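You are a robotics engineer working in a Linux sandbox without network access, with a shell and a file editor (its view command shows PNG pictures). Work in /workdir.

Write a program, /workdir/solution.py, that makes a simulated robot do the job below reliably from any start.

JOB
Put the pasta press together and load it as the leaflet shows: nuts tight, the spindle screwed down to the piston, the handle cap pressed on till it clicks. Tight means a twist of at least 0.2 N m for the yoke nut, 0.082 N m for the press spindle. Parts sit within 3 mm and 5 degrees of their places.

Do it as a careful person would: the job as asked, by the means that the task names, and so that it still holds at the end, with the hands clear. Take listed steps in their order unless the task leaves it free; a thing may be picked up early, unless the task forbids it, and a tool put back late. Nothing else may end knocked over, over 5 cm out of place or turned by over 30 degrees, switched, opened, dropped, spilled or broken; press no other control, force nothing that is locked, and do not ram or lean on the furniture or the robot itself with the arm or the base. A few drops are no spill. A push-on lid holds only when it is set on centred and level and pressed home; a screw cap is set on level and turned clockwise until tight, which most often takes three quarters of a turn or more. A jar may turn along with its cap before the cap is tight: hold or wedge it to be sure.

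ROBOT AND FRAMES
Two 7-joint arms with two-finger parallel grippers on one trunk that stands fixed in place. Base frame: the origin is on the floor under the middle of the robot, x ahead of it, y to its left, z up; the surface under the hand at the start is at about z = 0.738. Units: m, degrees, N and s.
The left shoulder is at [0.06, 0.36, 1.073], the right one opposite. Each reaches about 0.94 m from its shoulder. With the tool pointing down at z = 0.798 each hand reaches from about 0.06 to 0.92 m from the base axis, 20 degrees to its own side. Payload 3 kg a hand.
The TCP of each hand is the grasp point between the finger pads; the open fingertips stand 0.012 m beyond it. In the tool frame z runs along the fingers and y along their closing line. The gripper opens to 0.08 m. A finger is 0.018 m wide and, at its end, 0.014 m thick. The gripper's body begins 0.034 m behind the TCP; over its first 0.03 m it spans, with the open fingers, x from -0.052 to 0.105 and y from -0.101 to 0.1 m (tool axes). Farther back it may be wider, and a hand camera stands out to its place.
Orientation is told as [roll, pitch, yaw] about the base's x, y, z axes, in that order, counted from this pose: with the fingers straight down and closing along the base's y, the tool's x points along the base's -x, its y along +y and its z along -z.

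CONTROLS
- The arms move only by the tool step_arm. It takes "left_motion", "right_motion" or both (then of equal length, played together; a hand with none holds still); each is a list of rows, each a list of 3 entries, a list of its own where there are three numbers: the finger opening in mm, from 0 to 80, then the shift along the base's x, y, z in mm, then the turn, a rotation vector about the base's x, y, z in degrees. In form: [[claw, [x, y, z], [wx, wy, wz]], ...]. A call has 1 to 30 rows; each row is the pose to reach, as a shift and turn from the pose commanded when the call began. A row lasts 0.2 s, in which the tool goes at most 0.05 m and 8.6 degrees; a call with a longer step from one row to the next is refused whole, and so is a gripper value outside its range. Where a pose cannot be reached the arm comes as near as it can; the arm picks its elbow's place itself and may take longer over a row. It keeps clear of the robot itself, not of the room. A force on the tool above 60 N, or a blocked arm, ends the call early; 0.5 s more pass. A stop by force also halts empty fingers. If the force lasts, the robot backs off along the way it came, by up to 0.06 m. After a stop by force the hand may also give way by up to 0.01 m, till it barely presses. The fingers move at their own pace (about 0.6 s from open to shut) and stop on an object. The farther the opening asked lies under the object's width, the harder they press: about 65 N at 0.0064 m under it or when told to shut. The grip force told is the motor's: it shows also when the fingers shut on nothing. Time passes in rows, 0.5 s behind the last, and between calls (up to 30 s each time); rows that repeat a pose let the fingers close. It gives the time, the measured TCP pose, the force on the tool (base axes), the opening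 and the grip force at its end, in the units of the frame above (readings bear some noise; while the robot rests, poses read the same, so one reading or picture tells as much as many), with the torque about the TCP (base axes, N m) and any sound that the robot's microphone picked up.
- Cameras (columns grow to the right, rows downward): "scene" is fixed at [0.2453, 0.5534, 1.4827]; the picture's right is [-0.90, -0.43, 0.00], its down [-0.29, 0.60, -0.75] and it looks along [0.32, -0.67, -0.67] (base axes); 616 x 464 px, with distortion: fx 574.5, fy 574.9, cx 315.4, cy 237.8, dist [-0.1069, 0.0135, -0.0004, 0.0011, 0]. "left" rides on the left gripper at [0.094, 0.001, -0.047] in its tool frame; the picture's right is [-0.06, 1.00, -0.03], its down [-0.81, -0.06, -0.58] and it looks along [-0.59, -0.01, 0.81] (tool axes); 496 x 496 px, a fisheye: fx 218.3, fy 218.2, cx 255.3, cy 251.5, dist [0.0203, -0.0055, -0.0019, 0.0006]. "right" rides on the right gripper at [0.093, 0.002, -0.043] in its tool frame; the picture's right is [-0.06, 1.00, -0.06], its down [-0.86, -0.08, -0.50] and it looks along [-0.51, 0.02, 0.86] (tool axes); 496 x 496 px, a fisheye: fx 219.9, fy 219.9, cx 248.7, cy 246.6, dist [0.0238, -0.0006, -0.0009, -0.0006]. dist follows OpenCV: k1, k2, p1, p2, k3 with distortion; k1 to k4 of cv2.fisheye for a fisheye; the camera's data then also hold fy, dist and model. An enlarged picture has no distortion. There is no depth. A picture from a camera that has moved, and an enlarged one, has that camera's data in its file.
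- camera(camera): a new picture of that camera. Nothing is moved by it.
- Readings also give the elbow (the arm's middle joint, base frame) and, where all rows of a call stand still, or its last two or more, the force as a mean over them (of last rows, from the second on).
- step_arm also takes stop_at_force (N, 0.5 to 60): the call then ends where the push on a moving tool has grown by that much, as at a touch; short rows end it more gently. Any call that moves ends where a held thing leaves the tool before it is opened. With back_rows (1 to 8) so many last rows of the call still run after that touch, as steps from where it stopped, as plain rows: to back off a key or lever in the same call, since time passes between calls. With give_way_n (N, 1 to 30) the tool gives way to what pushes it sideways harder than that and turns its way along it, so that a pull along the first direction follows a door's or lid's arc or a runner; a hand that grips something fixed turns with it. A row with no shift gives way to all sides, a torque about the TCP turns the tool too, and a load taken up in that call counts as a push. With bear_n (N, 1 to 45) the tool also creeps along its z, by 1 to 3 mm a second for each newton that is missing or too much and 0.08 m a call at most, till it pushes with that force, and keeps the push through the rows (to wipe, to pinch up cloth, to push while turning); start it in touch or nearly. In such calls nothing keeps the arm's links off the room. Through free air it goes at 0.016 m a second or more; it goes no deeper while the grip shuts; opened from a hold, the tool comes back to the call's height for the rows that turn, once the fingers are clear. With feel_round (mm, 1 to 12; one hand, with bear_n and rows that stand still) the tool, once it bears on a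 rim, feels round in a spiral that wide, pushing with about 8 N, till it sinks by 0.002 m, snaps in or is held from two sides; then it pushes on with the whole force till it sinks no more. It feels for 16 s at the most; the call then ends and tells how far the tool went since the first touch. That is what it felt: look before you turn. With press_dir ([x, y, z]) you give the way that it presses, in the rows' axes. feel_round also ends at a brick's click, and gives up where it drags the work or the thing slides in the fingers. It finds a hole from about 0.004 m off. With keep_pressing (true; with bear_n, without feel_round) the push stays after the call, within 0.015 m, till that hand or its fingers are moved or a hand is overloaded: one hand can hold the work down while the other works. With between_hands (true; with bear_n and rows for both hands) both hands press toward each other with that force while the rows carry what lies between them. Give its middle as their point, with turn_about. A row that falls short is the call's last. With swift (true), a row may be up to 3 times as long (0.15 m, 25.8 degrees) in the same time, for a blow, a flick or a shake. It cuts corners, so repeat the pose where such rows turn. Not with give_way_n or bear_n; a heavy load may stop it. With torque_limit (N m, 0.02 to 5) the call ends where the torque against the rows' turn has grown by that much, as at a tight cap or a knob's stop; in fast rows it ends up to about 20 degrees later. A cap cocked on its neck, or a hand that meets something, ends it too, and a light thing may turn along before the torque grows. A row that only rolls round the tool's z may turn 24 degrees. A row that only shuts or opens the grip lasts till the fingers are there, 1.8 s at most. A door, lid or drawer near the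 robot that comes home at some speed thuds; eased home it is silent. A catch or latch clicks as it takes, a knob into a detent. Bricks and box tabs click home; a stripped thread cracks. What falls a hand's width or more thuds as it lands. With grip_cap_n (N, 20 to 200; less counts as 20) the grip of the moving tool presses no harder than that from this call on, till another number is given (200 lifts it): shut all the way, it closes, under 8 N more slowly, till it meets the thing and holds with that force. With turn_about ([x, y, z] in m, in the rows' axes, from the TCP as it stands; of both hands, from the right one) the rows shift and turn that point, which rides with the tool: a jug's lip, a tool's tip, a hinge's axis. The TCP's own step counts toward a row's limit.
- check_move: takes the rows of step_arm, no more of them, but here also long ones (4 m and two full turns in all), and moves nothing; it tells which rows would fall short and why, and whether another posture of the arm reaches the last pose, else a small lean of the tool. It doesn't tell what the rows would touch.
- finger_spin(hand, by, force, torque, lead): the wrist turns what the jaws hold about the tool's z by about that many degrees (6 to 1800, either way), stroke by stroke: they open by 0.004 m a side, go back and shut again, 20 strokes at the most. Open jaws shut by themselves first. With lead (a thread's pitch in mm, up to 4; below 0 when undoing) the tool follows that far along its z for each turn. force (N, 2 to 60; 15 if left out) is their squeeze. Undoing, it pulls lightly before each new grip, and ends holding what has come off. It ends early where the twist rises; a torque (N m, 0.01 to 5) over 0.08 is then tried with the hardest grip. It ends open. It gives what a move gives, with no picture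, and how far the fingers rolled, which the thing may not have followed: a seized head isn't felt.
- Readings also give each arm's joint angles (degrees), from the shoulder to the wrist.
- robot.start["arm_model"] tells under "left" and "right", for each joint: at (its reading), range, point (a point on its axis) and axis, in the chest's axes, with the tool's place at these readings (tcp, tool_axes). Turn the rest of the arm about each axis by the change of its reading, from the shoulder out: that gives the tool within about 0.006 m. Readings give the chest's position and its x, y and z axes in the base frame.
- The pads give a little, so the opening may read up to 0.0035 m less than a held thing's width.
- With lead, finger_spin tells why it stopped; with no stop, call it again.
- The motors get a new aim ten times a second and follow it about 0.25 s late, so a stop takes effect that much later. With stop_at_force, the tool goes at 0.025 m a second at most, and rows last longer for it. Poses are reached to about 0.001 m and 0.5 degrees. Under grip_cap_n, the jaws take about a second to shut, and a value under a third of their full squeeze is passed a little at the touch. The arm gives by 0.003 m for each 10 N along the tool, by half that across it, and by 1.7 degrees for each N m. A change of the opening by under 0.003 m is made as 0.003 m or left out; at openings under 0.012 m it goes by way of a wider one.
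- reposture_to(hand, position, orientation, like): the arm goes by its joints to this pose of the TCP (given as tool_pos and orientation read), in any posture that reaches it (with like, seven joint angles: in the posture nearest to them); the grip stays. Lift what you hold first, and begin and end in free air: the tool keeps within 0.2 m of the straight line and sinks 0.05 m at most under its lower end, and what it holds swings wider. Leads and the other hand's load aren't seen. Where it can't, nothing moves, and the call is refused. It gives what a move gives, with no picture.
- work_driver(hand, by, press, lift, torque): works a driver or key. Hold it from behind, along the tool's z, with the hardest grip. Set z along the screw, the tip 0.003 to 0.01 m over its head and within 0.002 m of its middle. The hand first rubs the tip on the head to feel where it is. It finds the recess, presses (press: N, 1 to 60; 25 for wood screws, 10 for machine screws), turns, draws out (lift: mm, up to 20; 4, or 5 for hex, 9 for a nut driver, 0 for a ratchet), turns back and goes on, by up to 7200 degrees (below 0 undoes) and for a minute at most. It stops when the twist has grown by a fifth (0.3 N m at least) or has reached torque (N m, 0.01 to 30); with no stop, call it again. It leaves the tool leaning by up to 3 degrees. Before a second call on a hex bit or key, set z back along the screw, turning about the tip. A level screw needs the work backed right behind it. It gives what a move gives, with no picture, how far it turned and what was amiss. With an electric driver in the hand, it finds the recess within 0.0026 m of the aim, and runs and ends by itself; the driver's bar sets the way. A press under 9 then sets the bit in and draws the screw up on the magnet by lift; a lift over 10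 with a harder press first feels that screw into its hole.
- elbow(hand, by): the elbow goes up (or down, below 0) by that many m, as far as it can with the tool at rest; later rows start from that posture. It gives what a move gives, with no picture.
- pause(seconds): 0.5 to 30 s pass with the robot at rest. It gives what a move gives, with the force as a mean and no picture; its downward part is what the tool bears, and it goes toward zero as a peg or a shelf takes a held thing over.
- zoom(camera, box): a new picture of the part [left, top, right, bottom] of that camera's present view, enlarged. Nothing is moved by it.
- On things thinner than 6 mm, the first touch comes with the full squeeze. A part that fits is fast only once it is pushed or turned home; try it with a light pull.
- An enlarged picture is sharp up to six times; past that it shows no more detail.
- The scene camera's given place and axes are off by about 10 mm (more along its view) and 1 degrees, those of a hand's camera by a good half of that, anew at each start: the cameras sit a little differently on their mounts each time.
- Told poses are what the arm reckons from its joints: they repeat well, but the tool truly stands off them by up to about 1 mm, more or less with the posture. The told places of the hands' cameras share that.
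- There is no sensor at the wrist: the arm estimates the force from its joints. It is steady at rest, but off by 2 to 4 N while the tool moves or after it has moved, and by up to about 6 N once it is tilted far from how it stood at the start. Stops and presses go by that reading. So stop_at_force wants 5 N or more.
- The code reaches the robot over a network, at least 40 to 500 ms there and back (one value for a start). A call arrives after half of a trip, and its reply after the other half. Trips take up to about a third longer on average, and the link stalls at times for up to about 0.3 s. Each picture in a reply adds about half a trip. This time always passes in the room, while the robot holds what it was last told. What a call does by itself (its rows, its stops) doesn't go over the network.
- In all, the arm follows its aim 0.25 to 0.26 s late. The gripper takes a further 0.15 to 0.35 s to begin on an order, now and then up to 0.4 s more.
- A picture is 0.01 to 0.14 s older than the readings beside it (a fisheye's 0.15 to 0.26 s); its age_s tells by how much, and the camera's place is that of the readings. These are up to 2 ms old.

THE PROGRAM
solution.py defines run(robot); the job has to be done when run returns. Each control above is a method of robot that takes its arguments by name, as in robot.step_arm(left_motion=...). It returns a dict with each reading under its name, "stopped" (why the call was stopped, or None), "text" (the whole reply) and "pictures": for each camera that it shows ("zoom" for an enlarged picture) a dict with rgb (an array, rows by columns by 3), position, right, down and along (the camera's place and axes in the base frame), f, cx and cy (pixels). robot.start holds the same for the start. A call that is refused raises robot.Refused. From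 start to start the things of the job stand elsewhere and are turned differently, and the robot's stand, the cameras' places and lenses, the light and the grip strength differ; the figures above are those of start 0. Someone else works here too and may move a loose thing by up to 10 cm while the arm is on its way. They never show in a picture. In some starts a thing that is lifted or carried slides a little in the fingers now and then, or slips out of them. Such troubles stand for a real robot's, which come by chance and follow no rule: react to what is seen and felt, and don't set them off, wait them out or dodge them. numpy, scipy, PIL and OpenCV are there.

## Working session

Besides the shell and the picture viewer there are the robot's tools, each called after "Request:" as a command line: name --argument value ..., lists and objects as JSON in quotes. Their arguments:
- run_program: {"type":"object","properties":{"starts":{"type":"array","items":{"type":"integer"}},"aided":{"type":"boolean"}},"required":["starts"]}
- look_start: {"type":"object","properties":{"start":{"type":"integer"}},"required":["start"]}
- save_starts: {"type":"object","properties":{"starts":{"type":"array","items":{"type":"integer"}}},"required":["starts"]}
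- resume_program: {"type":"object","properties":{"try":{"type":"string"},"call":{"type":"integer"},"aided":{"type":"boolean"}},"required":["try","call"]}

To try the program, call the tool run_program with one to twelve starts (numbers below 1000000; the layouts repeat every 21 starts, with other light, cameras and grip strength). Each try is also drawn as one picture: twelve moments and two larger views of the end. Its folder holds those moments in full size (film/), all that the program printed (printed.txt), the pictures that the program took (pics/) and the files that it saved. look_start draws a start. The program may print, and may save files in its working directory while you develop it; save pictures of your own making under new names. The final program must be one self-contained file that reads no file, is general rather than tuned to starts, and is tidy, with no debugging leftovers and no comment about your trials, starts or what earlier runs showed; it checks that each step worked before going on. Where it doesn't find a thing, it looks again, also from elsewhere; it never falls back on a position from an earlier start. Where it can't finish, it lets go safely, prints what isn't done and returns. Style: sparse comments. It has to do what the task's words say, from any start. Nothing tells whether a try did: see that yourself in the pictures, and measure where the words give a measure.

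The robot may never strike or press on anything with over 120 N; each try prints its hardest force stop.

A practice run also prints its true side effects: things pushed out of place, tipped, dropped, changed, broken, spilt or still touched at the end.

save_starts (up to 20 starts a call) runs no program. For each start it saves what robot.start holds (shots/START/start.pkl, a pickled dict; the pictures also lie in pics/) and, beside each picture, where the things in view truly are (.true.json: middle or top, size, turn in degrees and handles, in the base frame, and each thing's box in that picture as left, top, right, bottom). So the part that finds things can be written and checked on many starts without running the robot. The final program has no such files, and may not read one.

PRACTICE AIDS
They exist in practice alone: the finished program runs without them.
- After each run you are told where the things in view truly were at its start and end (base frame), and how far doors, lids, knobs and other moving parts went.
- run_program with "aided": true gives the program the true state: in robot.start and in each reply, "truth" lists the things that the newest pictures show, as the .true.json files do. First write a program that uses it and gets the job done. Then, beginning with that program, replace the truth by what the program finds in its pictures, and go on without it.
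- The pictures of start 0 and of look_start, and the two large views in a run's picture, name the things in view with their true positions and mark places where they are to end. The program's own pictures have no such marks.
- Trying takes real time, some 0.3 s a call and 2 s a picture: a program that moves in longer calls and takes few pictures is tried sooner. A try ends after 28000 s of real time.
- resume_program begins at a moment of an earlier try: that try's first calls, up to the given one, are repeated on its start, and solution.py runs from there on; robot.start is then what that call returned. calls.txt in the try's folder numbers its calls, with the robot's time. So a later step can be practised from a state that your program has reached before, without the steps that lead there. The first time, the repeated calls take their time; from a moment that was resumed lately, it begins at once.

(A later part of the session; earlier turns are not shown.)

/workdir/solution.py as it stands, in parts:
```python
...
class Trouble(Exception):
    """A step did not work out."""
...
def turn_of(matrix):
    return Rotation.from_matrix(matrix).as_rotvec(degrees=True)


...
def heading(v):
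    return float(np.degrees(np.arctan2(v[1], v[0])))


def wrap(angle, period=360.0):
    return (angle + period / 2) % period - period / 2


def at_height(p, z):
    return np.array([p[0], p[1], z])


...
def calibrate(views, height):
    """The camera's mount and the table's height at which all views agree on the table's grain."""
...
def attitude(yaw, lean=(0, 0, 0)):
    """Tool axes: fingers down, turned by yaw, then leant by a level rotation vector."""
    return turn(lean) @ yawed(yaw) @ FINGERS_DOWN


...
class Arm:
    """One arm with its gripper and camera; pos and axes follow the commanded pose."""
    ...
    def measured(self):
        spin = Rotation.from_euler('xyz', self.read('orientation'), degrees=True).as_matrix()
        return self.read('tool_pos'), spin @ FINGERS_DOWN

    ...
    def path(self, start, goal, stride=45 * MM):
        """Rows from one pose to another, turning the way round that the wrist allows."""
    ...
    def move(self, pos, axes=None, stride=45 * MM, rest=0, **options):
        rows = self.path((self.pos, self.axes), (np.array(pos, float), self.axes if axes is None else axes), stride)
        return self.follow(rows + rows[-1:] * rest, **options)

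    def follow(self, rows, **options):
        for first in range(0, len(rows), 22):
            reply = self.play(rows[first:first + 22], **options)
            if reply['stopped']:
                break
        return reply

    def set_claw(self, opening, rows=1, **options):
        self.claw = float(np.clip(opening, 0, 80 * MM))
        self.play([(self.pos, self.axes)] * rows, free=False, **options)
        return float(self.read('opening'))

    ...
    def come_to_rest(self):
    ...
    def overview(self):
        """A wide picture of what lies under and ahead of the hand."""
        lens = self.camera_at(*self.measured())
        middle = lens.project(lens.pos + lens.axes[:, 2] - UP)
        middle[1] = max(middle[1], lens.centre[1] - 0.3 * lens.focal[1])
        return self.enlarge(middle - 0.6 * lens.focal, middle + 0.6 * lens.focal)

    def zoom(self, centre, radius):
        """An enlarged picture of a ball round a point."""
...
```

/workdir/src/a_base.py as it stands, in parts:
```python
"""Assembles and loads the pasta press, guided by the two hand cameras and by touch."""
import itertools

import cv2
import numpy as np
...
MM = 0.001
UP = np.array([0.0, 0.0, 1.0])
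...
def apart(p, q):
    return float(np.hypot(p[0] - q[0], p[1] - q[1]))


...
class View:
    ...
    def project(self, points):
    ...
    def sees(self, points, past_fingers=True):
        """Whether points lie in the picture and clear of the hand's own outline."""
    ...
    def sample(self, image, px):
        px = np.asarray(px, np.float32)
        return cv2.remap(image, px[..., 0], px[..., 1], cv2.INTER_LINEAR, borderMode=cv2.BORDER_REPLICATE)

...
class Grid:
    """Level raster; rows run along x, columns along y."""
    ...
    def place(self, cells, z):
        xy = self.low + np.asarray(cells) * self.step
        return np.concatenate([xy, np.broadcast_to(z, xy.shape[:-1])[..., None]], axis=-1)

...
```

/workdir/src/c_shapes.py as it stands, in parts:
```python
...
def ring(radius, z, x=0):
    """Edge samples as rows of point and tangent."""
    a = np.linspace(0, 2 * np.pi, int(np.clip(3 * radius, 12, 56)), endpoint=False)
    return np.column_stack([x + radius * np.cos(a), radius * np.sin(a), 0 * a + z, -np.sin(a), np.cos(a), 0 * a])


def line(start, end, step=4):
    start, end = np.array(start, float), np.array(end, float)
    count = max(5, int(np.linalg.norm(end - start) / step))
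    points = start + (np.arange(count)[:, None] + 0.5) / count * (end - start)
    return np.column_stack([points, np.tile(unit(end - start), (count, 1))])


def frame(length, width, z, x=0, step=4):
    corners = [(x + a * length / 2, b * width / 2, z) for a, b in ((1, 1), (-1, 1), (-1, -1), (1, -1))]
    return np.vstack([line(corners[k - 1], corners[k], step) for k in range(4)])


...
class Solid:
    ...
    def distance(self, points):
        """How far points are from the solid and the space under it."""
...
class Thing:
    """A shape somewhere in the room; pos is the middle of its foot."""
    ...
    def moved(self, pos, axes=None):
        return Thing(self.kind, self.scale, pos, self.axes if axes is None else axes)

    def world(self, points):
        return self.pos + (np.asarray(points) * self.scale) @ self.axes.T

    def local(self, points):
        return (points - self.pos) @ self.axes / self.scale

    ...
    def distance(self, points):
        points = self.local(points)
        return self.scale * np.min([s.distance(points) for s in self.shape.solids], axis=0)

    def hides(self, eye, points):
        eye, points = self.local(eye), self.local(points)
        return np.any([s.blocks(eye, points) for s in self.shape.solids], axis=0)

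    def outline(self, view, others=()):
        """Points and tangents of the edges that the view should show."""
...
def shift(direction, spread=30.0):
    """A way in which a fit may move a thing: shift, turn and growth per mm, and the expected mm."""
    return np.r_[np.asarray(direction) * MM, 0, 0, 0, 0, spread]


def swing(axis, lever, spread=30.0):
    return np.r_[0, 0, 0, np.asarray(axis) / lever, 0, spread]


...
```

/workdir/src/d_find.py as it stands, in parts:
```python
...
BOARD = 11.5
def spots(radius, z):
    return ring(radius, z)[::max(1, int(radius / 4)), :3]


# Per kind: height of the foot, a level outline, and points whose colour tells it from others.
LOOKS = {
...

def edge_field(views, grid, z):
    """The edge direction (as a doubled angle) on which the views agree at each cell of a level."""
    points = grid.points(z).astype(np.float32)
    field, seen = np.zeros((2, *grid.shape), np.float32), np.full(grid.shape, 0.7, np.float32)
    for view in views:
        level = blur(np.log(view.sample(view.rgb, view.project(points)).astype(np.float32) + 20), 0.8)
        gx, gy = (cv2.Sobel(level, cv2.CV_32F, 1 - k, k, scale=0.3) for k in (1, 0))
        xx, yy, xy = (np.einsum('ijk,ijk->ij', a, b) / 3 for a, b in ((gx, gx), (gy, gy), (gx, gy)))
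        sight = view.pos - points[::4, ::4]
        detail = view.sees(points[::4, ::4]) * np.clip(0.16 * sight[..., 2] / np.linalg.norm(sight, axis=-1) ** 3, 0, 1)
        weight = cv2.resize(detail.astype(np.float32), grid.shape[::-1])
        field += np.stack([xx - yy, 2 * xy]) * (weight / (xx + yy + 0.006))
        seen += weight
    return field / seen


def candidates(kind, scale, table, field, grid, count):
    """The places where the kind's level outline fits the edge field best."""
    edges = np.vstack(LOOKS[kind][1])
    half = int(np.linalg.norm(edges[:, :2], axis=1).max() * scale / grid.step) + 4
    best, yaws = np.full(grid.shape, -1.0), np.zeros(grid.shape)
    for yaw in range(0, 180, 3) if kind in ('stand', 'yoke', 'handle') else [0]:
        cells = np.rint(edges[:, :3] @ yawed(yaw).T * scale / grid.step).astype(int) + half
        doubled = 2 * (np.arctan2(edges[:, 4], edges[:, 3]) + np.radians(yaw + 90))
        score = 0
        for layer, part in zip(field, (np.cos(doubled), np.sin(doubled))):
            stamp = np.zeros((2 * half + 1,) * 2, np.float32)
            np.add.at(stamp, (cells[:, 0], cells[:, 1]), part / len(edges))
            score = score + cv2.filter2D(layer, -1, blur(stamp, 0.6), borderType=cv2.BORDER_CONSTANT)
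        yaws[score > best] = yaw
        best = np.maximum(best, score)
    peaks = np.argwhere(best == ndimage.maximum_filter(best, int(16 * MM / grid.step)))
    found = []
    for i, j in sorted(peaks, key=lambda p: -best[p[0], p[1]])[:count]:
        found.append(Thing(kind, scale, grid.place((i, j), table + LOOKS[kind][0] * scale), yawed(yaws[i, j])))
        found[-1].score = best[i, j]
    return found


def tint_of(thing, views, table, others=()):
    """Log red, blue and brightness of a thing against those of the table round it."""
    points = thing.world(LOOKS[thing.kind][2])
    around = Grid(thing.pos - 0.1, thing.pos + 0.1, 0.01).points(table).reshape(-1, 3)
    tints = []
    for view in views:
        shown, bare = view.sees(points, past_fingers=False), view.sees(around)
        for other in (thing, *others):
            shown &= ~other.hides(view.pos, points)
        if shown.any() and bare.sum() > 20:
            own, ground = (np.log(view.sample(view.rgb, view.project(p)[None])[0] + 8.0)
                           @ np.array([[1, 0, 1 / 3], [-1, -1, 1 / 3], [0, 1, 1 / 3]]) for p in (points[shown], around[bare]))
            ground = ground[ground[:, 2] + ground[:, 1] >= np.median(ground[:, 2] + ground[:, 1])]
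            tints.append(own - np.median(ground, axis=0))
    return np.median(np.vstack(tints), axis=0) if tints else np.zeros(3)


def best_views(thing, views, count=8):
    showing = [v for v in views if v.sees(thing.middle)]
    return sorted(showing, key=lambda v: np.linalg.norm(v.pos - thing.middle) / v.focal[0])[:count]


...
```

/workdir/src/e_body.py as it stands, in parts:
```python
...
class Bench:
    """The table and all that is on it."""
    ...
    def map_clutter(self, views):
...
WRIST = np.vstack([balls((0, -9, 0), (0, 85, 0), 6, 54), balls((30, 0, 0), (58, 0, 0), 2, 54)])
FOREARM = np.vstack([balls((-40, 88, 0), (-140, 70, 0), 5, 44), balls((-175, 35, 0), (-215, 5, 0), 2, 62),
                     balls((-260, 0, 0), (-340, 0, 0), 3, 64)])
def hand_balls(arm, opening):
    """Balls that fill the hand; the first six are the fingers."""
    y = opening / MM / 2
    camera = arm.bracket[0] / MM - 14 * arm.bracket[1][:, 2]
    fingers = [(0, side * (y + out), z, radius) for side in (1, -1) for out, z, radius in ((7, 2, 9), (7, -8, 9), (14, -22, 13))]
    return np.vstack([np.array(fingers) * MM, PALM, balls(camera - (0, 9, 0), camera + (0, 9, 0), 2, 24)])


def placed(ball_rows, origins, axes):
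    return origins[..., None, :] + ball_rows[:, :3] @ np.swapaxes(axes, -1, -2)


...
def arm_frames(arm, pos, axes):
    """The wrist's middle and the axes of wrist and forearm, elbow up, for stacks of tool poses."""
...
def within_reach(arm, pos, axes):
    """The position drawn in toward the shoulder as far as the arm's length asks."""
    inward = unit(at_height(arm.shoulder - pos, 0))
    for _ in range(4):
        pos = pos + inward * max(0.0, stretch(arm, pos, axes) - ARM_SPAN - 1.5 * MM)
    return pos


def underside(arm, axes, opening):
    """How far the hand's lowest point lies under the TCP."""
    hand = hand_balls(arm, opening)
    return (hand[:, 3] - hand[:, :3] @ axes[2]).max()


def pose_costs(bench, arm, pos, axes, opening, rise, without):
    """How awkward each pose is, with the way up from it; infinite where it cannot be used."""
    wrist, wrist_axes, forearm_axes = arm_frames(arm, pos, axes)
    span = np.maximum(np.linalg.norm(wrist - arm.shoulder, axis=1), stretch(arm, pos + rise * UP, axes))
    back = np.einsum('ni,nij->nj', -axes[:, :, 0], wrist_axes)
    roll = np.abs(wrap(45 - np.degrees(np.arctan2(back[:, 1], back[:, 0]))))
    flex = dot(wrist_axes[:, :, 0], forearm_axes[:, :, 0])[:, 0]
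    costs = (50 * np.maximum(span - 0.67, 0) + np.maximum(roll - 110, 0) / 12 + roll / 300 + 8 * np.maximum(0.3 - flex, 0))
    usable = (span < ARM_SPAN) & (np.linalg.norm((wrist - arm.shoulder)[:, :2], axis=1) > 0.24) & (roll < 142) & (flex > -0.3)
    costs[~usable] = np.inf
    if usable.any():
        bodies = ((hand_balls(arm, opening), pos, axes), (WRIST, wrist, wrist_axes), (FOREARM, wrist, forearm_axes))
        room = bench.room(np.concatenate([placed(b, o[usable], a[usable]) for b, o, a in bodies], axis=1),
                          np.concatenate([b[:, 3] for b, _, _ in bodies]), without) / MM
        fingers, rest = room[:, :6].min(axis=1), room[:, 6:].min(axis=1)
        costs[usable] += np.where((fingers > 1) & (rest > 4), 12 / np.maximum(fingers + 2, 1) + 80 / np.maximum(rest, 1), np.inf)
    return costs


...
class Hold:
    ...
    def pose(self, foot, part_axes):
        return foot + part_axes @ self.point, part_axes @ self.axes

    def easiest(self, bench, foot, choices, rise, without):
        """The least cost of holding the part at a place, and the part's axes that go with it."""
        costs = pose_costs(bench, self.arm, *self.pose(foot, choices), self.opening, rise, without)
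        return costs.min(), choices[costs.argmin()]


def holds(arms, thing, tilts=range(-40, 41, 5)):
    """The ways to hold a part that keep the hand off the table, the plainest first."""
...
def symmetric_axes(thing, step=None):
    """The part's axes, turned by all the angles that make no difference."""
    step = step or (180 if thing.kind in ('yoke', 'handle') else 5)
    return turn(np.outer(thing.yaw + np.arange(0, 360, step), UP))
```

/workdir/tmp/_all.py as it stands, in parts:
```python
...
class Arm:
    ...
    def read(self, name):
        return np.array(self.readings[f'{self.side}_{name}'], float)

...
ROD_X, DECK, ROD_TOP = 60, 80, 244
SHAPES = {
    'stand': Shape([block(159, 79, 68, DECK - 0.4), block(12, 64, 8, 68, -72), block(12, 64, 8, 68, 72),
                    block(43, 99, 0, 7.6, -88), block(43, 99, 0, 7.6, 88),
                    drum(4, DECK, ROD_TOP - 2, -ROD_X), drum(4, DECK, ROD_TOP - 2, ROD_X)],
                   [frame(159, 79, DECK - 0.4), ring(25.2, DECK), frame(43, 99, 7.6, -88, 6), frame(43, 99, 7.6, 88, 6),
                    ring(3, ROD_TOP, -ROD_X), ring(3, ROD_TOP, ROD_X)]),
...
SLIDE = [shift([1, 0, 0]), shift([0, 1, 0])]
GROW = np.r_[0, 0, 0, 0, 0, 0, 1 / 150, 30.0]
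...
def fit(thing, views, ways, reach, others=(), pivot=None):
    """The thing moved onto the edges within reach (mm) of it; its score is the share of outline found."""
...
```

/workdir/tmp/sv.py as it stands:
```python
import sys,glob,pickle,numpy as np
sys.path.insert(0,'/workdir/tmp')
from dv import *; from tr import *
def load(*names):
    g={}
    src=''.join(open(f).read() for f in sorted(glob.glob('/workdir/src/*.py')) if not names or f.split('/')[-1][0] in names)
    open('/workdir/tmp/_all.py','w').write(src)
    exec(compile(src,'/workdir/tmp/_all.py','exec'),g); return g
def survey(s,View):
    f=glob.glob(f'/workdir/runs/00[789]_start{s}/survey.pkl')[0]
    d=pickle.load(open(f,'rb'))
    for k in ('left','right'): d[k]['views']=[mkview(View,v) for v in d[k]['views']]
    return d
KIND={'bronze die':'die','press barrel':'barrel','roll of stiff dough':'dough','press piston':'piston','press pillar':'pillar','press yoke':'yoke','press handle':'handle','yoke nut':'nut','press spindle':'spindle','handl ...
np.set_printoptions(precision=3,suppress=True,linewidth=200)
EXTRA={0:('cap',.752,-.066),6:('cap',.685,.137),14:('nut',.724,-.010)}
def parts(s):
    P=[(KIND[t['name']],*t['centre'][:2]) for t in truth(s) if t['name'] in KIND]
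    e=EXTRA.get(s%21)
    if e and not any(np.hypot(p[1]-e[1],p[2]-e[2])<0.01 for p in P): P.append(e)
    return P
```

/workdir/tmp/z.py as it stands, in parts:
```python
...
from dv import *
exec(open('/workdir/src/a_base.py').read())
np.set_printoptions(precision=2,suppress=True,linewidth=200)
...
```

```bash
cd /workdir
python - <<'EOF'
s=open('/workdir/src/d_find.py').read()
a=s.index("# Per kind: height of the foot"); b=s.index("def edge_field")
s=s[:a]+'''Look = namedtuple('Look', 'foot outline spots tint fit')
LOOKS = {
    'stand': Look(0, [frame(159, 79, DECK, step=2), ring(25.2, DECK)], None, None, 0.4),
    'die': Look(0, [ring(23.5, 15.5)], spots(20.5, 16), (0.45, -0.45, -0.62), 0.5),
    'barrel': Look(0, [ring(25, 100), ring(21, 100)], spots(25.5, 60), (0.16, -0.38, -0.5), 0.35),
    'dough': Look(0, [ring(18.5, 68)], spots(9, 70), (0.23, -0.8, -0.3), 0.4),
    'piston': Look(0, [ring(20, 37)], spots(10, 38), (0, 0, 0.17), 0.4),
    'pillar': Look(BOARD, [ring(9, 132), ring(5, 132)], np.vstack([spots(9.5, 50), spots(9.5, 100)]), (0, 0, -0.3), 0.33),
    'yoke': Look(0, [frame(155.4, 35.4, 15.7, step=2)], frame(80, 24, 16, step=30)[:, :3], (0.8, 0, -0.75), 0.5),
    'nut': Look(0, [ring(14.7, 16)], spots(10.5, 16), (0, 0.05, -1.05), 0.48),
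    'spindle': Look(BOARD, [ring(13.8, 98)], spots(14.3, 89), (0, 0, -0.32), 0.24),
    'handle': Look(0, [frame(48, 16, 8, -55, 2), frame(48, 16, 8, 55, 2)],
                   np.vstack([line((k * 38, 0, 16.3), (k * 74, 0, 16.3))[:, :3] for k in (-1, 1)]), (0.28, -0.3, -0.43), 0.38),
    'cap': Look(0, [ring(11, 15)], spots(3, 20), (0, 0.05, -1.0), 0.48),
}


'''+s[b:]
s=s.replace("LOOKS[kind][1]","LOOKS[kind].outline").replace("LOOKS[kind][0]","LOOKS[kind].foot").replace("LOOKS[thing.kind][2]","LOOKS[thing.kind].spots")
s=s.replace("def edge_field(views, grid, z):","def edge_field(views, grid, z, others=()):")
s=s.replace('''        sight = view.pos - points[::4, ::4]
        detail = view.sees(points[::4, ::4]) * np.clip(0.16 * sight[..., 2] / np.linalg.norm(sight, axis=-1) ** 3, 0, 1)
''','''        sparse = points[2::4, 2::4]
        sight = view.pos - sparse
        detail = view.sees(sparse) * np.clip(0.16 * sight[..., 2] / np.linalg.norm(sight, axis=-1) ** 3, 0, 1)
        for other in others:
            near = (detail > 0) & (np.linalg.norm(sparse - other.middle, axis=-1) < 1.3 * other.reach)
            detail[near] *= ~other.hides(view.pos, sparse[near])
''')
s=s.replace('''def best_views(thing, views, count=8):
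    showing = [v for v in views if v.sees(thing.middle)]
    return sorted(showing, key=lambda v: np.linalg.norm(v.pos - thing.middle) / v.focal[0])[:count]
''','''def best_views(thing, views, others=(), count=8):
    showing = [v for v in views if v.sees(thing.middle) and not any(o.hides(v.pos, thing.middle) for o in others)]
    return sorted(showing, key=lambda v: np.linalg.norm(v.pos - thing.middle) / v.focal[0])[:count]


def level_ways(thing):
    """The ways in which a thing can move on a level surface so that it shows."""
    return SLIDE + ([swing(UP, 80)] if thing.kind in ('stand', 'yoke', 'handle') else [])


def likeness(thing, views, table, others):
    """About 1 for a fitted thing with the outline and the colour of its kind."""
    look = LOOKS[thing.kind]
    colourful = np.hypot(*look.tint[:2])
    spread = (0.07 + 0.2 * look.tint[0], 0.08 + 0.5 * colourful, 0.35)
    return thing.score / look.fit * np.exp(-0.15 * (((tint_of(thing, views, table, others) - look.tint) / spread) ** 2).sum())


def spot_stand(views, table):
    """Roughly where the largest red patch is."""
    grid = Grid((0.45, -0.5), (0.85, 0.6), 4 * MM)
    points = grid.points(table + 0.07)
    votes, seen = 0, 0.3
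    for view in views:
        rgb = view.sample(view.rgb, view.project(points)).astype(np.float32) + 5
        shown = view.sees(points, past_fingers=False)
        redness = np.log(rgb[..., 0] / rgb[..., 1])
        votes, seen = votes + shown * (redness > np.median(redness) + 0.45), seen + shown
    score = ndimage.uniform_filter(votes / seen, (22, 40))
    return grid.place(np.unravel_index(score.argmax(), score.shape), table)


def find_stand(views, near, table):
    grid = Grid(near - 0.25, near + 0.25, 2 * MM)
    field = edge_field(views, grid, table + 0.97 * DECK * MM)
    stand = max((candidates('stand', size * MM, table, field, grid, 1)[0] for size in np.arange(0.88, 1.07, 0.03)),
                key=lambda thing: thing.score)
    return fit(stand, best_views(stand, views, count=12), level_ways(stand) + [GROW], 3)


def find_parts(kinds, views, grid, table, known):
    """As many parts of the listed kinds as the views show, apart from the known things."""
    scale, fields, scored = known[0].scale, {}, []
    for kind in sorted(set(kinds)):
        height = LOOKS[kind].foot + LOOKS[kind].outline[0][0, 2]
        level = round(height / 4)
        if level not in fields:
            fields[level] = edge_field(views, grid, table + height * scale, known[:1])
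        for thing in candidates(kind, scale, table, fields[level], grid, 12):
            showing = best_views(thing, views, known)
            thing = fit(thing, showing, level_ways(thing), 3, known)
            if len(showing) > 1:
                scored.append((likeness(thing, showing, table, known), thing))
    wanted, found = list(kinds), []
    for score, thing in sorted(scored, key=lambda pair: -pair[0]):
        taken = any(o.kind != 'stand' and o.pos[2] < table + 0.05 and o.distance(thing.pos) < 5 * MM for o in known + found)
        if score > 0.5 and thing.kind in wanted and not taken:
            wanted.remove(thing.kind)
            thing.score = score
            found.append(thing)
    return found
''')
open('/workdir/src/d_find.py','w').write(s)
s=open('/workdir/src/a_base.py').read()
s=s.replace("import itertools\n","import itertools\nfrom collections import namedtuple\n")
open('/workdir/src/a_base.py','w').write(s)
EOF
cat > tmp/t2.py <<'EOF'
from sv import *
import time
from multiprocessing import Pool
globals().update(load())
K=['die','barrel','dough','piston','pillar','pillar','yoke','nut','nut','spindle','handle','cap']
def job(s):
    cv2.setNumThreads(1)
    d=survey(s,View); V=d['left']['views']+d['right']['views']; z=(d['left']['z']+d['right']['z'])/2
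    t0=time.time(); st=find_stand(V,d['c'],z); P=parts(s); pos=st.pos
    g=Grid(pos-[0.38,0.52,0],pos+[0.3,0.5,0],1.5*MM)
    F=find_parts(K*2,V,g,z,[st])
    ok=lambda t:any(t.kind==p[0] and apart(t.pos,p[1:])<0.004 for p in P)
    return s,'miss',[p for p in P if not any(t.kind==p[0] and apart(t.pos,p[1:])<0.004 for t in F)],'weak',[(t.kind,float(round(t.score,2))) for t in F if ok(t) and t.score<0.7],'false',[(t.kind,float(round(t.score,2)),t.pos[:2]) for t in F if not ok(t)],round(time.time()-t0)
if __name__=='__main__':
    for r in Pool(2).imap(job,list(range(21))+[33,36]): print(*r)
EOF
cd tmp && OMP_NUM_THREADS=1 python t2.py
```

```text
0 miss [] weak [('piston', 0.69)] false [] 11
1 miss [] weak [] false [('spindle', 0.5, array([ 0.352, -0.588]))] 12
2 miss [] weak [('piston', 0.7)] false [] 12
3 miss [] weak [] false [] 13
4 miss [] weak [] false [('pillar', 0.52, array([ 0.418, -0.556]))] 12
5 miss [] weak [('nut', 0.68)] false [] 12
6 miss [] weak [] false [] 13
7 miss [] weak [('die', 0.67)] false [] 13
8 miss [] weak [] false [] 13
9 miss [] weak [] false [] 14
10 miss [] weak [('nut', 0.7)] false [] 13
11 miss [] weak [] false [] 13
12 miss [] weak [] false [] 14
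13 miss [] weak [] false [] 15
14 miss [] weak [('cap', 0.69)] false [] 14
15 miss [] weak [] false [] 15
16 miss [] weak [] false [] 14
17 miss [] weak [] false [] 14
18 miss [] weak [] false [] 14
19 miss [] weak [] false [] 14
20 miss [] weak [('pillar', 0.56)] false [] 13
33 miss [] weak [] false [] 13
36 miss [] weak [] false [] 14
```

```bash
cd /workdir && cat > src/f_work.py <<'EOF'


# ---------------------------------------------------------------- looking, carrying, picking

KINDS = ['die', 'barrel', 'dough', 'piston', 'pillar', 'pillar', 'yoke', 'nut', 'nut', 'spindle', 'handle', 'cap']
# For the left hand: place against the stand, yaw and lean.
SURVEY = [(-0.20, 0.27, 0, (0, 0)), (-0.02, 0.30, -100, (15, 0)), (0.03, 0.25, -175, (0, 0)), (0.03, 0.06, -170, (0, 0)),
          (-0.10, 0.10, -90, (25, 0)), (-0.16, 0.10, -90, (-22, 0)), (-0.15, 0.05, 0, (0, 25)), (-0.20, 0.12, 0, (0, -15)),
          (-0.12, 0.10, 70, (0, 0))]


class Worker:
    """Both arms at the bench: surveys it, and picks up and carries parts."""

    def __init__(self, robot):
        readings = dict(robot.start)
        self.arms = [Arm(robot, readings, side) for side in ('left', 'right')]
        self.bench = None
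        self.load = None
        self.in_tool = None

    def make_way_for(self, arm):
        for other in self.arms:
            rest = np.array([0.33, 0.5 * other.sign, 1.15])
            if other is not arm and np.linalg.norm(other.pos - rest) > 0.02:
                if self.bench:
                    self.travel(other, rest, attitude(0))
                else:
                    other.move(rest, attitude(0))

    def tour(self, arm, centre):
        self.make_way_for(arm)
        views = []
        for ahead, aside, yaw, lean in SURVEY:
            axes = attitude(arm.sign * yaw, (arm.sign * lean[0], lean[1], 0))
            arm.move(within_reach(arm, centre + [ahead, arm.sign * aside, 0.345], axes), axes)
            views.append(arm.overview())
        return views

    def survey(self):
        centre = spot_stand([arm.lens for arm in self.arms], 0.738)
        views, heights = [], []
        for arm in self.arms:
            own = self.tour(arm, centre)
            arm.mount, height, _ = calibrate(own, centre[2])
            views += own
            heights.append(height)
        table = np.mean(heights)
        bench = self.bench = Bench(table, find_stand(views, centre, table))
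        grid = Grid(bench.stand.pos - [0.36, 0.5, 0], bench.stand.pos + [0.3, 0.5, 0], 1.5 * MM)
        bench.parts = find_parts(KINDS, views, grid, table, [bench.stand])
        bench.map_clutter(views)

    def carried(self, pos, axes):
        return self.load.moved(pos + axes @ self.in_tool[0], axes @ self.in_tool[1])

    def note_load(self, part, seen, pos, axes):
        self.load, self.in_tool = part, ((seen.pos - pos) @ axes, axes.T @ seen.axes)

    def tool_for(self, foot, part_axes):
        """The tool's pose that brings the load to a place."""
        axes = part_axes @ self.in_tool[1].T
        return foot - axes @ self.in_tool[0], axes

    def room_along(self, arm, rows):
        pos, axes = (np.array(stack) for stack in zip(*rows))
        room = body_room(self.bench, arm, pos, axes, 80 * MM, [self.load]).min()
        if self.load:
            outline = np.array([self.carried(*row).world(self.load.shape.edges[:, :3]) for row in rows])
            room = min(room, self.bench.room(outline, 0, [self.load]).min())
        return room

    def travel(self, arm, pos, axes):
        """Goes up, across at a height where nothing is in the way, and down."""
        hanging = max(underside(arm, a, 80 * MM) for a in (arm.axes, axes))
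        if self.load:
            hanging = max(hanging, arm.pos[2] - self.carried(arm.pos, arm.axes).pos[2])
        lowest = max(arm.pos[2], pos[2], self.bench.table + hanging + 0.115 * (apart(arm.pos, pos) > 0.06))
        for height in np.arange(lowest, max(lowest, self.bench.table + hanging + 0.38) + 0.01, 0.02):
            across = arm.path((at_height(arm.pos, height), arm.axes), (at_height(pos, height), axes), 30 * MM)
            across = [(within_reach(arm, p, a), a) for p, a in across]
            if self.room_along(arm, across) > 22 * MM:
                break
        up = arm.path((arm.pos, arm.axes), (at_height(arm.pos, height), arm.axes))
        down = arm.path((at_height(pos, height), axes), (pos, axes), 30 * MM)
        reply = arm.follow([(within_reach(arm, p, a), a) for p, a in up + up[-1:] + across + across[-1:] * 2 + down])
        if reply['stopped']:
            raise Trouble(f'the {arm.side} arm was stopped on its way')

    def others(self, *without):
        return [t for t in (self.bench.stand, *self.bench.parts) if t not in without and t is not self.load]

    def sight(self, arm, thing, reach=5):
        """The thing as a fresh picture shows it."""
        view = arm.zoom(thing.middle, thing.reach + 15 * MM)
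        return fit(thing, [view], level_ways(thing), reach, self.others(thing))

    def grasp(self, part, hold, part_axes):
        arm = hold.arm
        self.make_way_for(arm)
        pos, axes = hold.pose(part.pos, part_axes)
        above = UP * (part.shape.height * part.scale - hold.point[2] + 35 * MM)
        arm.claw = 80 * MM
        self.travel(arm, pos + above, axes)
        seen = self.sight(arm, part)
        log('sight', part.kind, (seen.pos - part.pos) / MM, wrap(seen.yaw - part.yaw), seen.score)
        part_axes = seen.axes @ part.axes.T @ part_axes
        part.pos, part.axes = seen.pos, part_axes
        pos, axes = hold.pose(part.pos, part_axes)
        arm.claw = hold.opening
        arm.move(within_reach(arm, pos + above, axes), axes, rest=3)
        arm.move(pos, axes, stride=10 * MM, rest=2)
        opening = arm.set_claw(0, rows=6, grip_cap_n=20 if part.kind == 'dough' else 200)
        log('opening', opening / MM, hold.width / MM)
        self.note_load(part, part, *arm.measured())

    def inspect_load(self, arm, reach=4):
        arm.come_to_rest()
        pos, axes = arm.measured()
        guess = self.carried(pos, axes)
        views = [arm.zoom(guess.middle, guess.reach + 8 * MM), arm.zoom(guess.pos, guess.shape.radius * guess.scale + 15 * MM)]
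        side = axes[:, 1]
        ways = [shift(np.cross(side, UP), 3), shift(side, 1), shift(UP, 1.5), swing(side, 0.6 * guess.shape.height + 20, 1.5)]
        seen = fit(guess, views, ways, reach, self.others(), pos)
        log('in hand', guess.kind, (seen.pos - guess.pos) @ axes / MM, turn_of(seen.axes @ guess.axes.T) @ axes, seen.score)
        self.note_load(self.load, seen, pos, axes)
        return views
EOF
python - <<'EOF'
s=open('/workdir/src/e_body.py').read()
s=s.replace('''def pose_costs(''','''def body_room(bench, arm, pos, axes, opening, without):
    """The room of each ball of hand, wrist and forearm, for stacks of tool poses."""
    wrist, wrist_axes, forearm_axes = arm_frames(arm, pos, axes)
    bodies = ((hand_balls(arm, opening), pos, axes), (WRIST, wrist, wrist_axes), (FOREARM, wrist, forearm_axes))
    return bench.room(np.concatenate([placed(*body) for body in bodies], axis=1),
                      np.concatenate([body[0][:, 3] for body in bodies]), without)


def pose_costs(''')
a=s.index("        bodies = ((hand_balls(arm, opening), pos, axes), (WRIST, wrist, wrist_axes), (FOREARM, wrist, forearm_axes))\n        room"); b=s.index("        fingers, rest")
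s=s[:a]+"        room = body_room(bench, arm, pos[usable], axes[usable], opening, without) / MM\n"+s[b:]
open('/workdir/src/e_body.py','w').write(s)
EOF
cat > tmp/dev.py <<'EOF'


import pickle as _pk, os as _os, time as _time
np.set_printoptions(precision=2, suppress=True, linewidth=220)
_LOG = open('log.txt', 'w')
def log(*a):
    print(*[round(float(x), 2) if isinstance(x, (float, np.floating)) else x for x in a], file=_LOG, flush=True)
class Spy:
    def __init__(self, robot):
        self.r, self.n, self.start = robot, 0, robot.start
    def __getstate__(self): return {'n': self.n}
    def __setstate__(self, d): self.__dict__.update(d)
    def __getattr__(self, name):
        if name.startswith('__'): raise AttributeError(name)
        f = getattr(self.r, name)
        if name == 'Refused': return f
        def g(**k):
            self.n += 1
            r = f(**k)
            side = k.get('hand') or next((s for s in ('left', 'right') if s + '_motion' in k), None)
            if side and side + '_tool_pos' in r:
                m = k.get(side + '_motion')
                extra = {a: b for a, b in k.items() if 'motion' not in a and a != 'hand'}
                other = {a: b for a, b in r.items() if not a.startswith(('left_', 'right_', 'chest')) and a not in ('text', 'pictures', 'clock', 'truth') and b}
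                log(f'  #{self.n} t{r["clock"]:.0f} {side[0]}', name if not m else f'{len(m)}r c{m[-1][0]:.0f} {np.round(m[-1][1], 1)}', extra or '', '->', np.round(np.array(r[side + '_tool_pos']) * 1e3, 1),
                    'F', np.round(r[side + '_contact_force'], 1), 'Mz', r[side + '_moment'][2], 'o', r[side + '_opening'] * 1e3, 'g', r[side + '_grip_force'], other or '')
                if name != 'step_arm' or 'feel_round' in k: log('     TEXT', [l for l in r['text'].split('\n') if not l.startswith(('left_', 'right_', 'chest', 'clock'))])
            elif name == 'zoom': log(f'  #{self.n} zoom')
            return r
        return g
def checkpoint(job, name):
    log('CHECKPOINT', name, 'call', job.arms[0].robot.n)
    _pk.dump(_freeze(job), open(f'cp_{name}.pkl', 'wb'))
def _freeze(job):
    import io
    class P(_pk.Pickler):
        def persistent_id(self, o):
            if isinstance(o, type) and globals().get(o.__name__) is o and o.__name__ != 'Rotation': return o.__name__
            if isinstance(o, Shape): return 'shape:' + next(k for k, v in SHAPES.items() if v is o)
    b = io.BytesIO(); P(b, 1).dump(job); return b.getvalue()
def thaw(path, robot):
    import io
    class U(_pk.Unpickler):
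        def persistent_load(self, i): return SHAPES[i[6:]] if i.startswith('shape:') else globals()[i]
    job = U(io.BytesIO(_pk.load(open(path, 'rb')))).load()
    if robot: job.arms[0].robot.__dict__.update(r=robot, start=robot.start)
    return job
EOF
cat > tmp/x1.py <<'EOF'

SEATS=[('die',0,76,80),('barrel',0,80,96),('dough',0,135,180),('piston',0,166,180),('pillar',-60,92,244),('pillar',60,92,244),('yoke',0,212,244)]
def plan(w,t,goal,rise):
    b=(np.inf,)
    for h in holds(w.arms,t):
        if h.cost>=b[0]: break
        c,a=h.easiest(w.bench,t.pos,symmetric_axes(t),0.05,[t])
        if c<np.inf:
            d,g=h.easiest(w.bench,goal.pos,symmetric_axes(goal),rise,[t])
            if h.cost+c+d<b[0]: b=(h.cost+c+d,h,a,g)
    log('PLAN',t.kind,b[0],b[1].arm.side,b[1].tilt,heading(b[2][:,0]),heading(b[3][:,0]))
    return b[1:]
def bring(w,kind,x,z,entry):
    st=w.bench.stand
    t=[t for t in w.bench.parts if t.kind==kind and t.pos[2]<w.bench.table+0.03][0]
    goal=Thing(kind,st.scale,st.world([x,0,z]),st.axes)
    h,a,g=plan(w,t,goal,(entry-z+8)*st.scale); arm=h.arm
    w.grasp(t,h,a)
    w.travel(arm,*w.tool_for(st.world([x,0,entry+12]),g))
    V=w.inspect_load(arm)
    V.append(arm.zoom(st.world([0,0,80]),0.09))
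    s2=fit(st,V,level_ways(st),2,w.others(st)+[w.carried(*arm.measured())]); log('stand',(s2.pos-st.pos)/MM,s2.yaw-st.yaw,s2.score)
    arm.move(*w.tool_for(s2.world([x,0,entry+6]),g),rest=2)
    return arm,t,h,g,s2
def foot(w,arm,st): return st.local(w.carried(*arm.measured()).pos)
def run(robot):
    w=Worker(Spy(robot)); w.survey(); checkpoint(w,'survey')
    log(w.bench.table*1e3,w.bench.stand.pos*1e3,w.bench.stand.scale*1e5,[(t.kind,round(float(t.score),2)) for t in w.bench.parts])
    for n,(kind,x,z,entry) in enumerate(SEATS):
        arm,t,h,g,s2=bring(w,kind,x,z,entry)
        r=arm.move(*w.tool_for(s2.world([x,0,entry-7]),g),stride=1.5*MM,stop_at_force=7,free=False,rest=2); log('foot',foot(w,arm,s2))
        if not r['stopped']:
            r=arm.move(*w.tool_for(s2.world([x,0,z-(0 if kind in('dough','pillar') else 10)]),g),stride=(5 if kind=='pillar' else 2)*MM,stop_at_force=7,free=False,rest=2); log('foot',foot(w,arm,s2))
        p=w.carried(*arm.measured()); t.pos,t.axes=p.pos,p.axes; w.load=None
        arm.set_claw(h.opening,rows=3)
        arm.move(arm.pos+0.04*UP,stride=10*MM)
        if kind=='pillar': t.pos[2]=s2.world([0,0,80])[2]
        if kind=='dough': t.pos[2]=s2.world([0,0,96])[2]
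        arm.zoom(t.middle,t.reach+0.02)
        checkpoint(w,f'{n}{kind}')
EOF
cat src/*.py tmp/dev.py tmp/x1.py > solution.py
```

```text
(no output)
```

Request:
run_program --starts '[4]'

```text
start 4: the program ran to its end; ended at 345 s after 220 calls; force stops 0; side effects: press dough broken; picture: runs/011_start4/film.png
truly, at the start (base frame, m): bronze die middle [0.556, -0.15, 0.745], turned 106.0 degrees; press barrel middle [0.639, -0.226, 0.785], turned 109.0 degrees; roll of stiff dough middle [0.667, 0.124, 0.771], turned -93.0 degrees; press piston middle [0.577, -0.085, 0.756], turned 50.0 degrees; press pillar middle [0.823, -0.198, 0.812], turned -21.0 degrees; press pillar middle [0.836, -0.283, 0.812], turned 77.0 degrees; press yoke middle [0.724, -0.351, 0.75], turned -108.0 degrees; press handle middle [0.818, 0.143, 0.745], turned 1.0 degrees; yoke nut middle [0.469, -0.335, 0.745], turned 102.0 degrees; yoke nut middle [0.878, -0.39, 0.745], turned -128.0 degrees; press spindle middle [0.801, -0.315, 0.808], turned -70.0 degrees; handle cap middle [0.615, 0.128, 0.747], turned 128.0 degrees
truly, at the end (base frame, m): bronze die middle [0.73, -0.12, 0.816], turned 65.0 degrees; press barrel middle [0.73, -0.12, 0.862], turned 88.0 degrees; roll of stiff dough middle [0.732, -0.12, 0.857], turned -129.0 degrees; press piston middle [0.73, -0.12, 0.924], turned 80.0 degrees; press pillar middle [0.735, -0.064, 0.877], turned -82.0 degrees; press pillar middle [0.725, -0.178, 0.877], turned 83.0 degrees; press yoke middle [0.73, -0.121, 0.954], turned -95.0 degrees; press handle middle [0.818, 0.143, 0.745], turned 1.0 degrees; yoke nut middle [0.469, -0.335, 0.745], turned 102.0 degrees; yoke nut middle [0.878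, -0.39, 0.745], turned -128.0 degrees; press spindle middle [0.801, -0.315, 0.808], turned -70.0 degrees; handle cap middle [0.615, 0.128, 0.747], turned 128.0 degrees; peg board middle [0.827, -0.27, 0.758], turned -95.0 degrees; pasta press leaflet middle [1.007, -0.144, 0.873], turned -95.0 degrees
```

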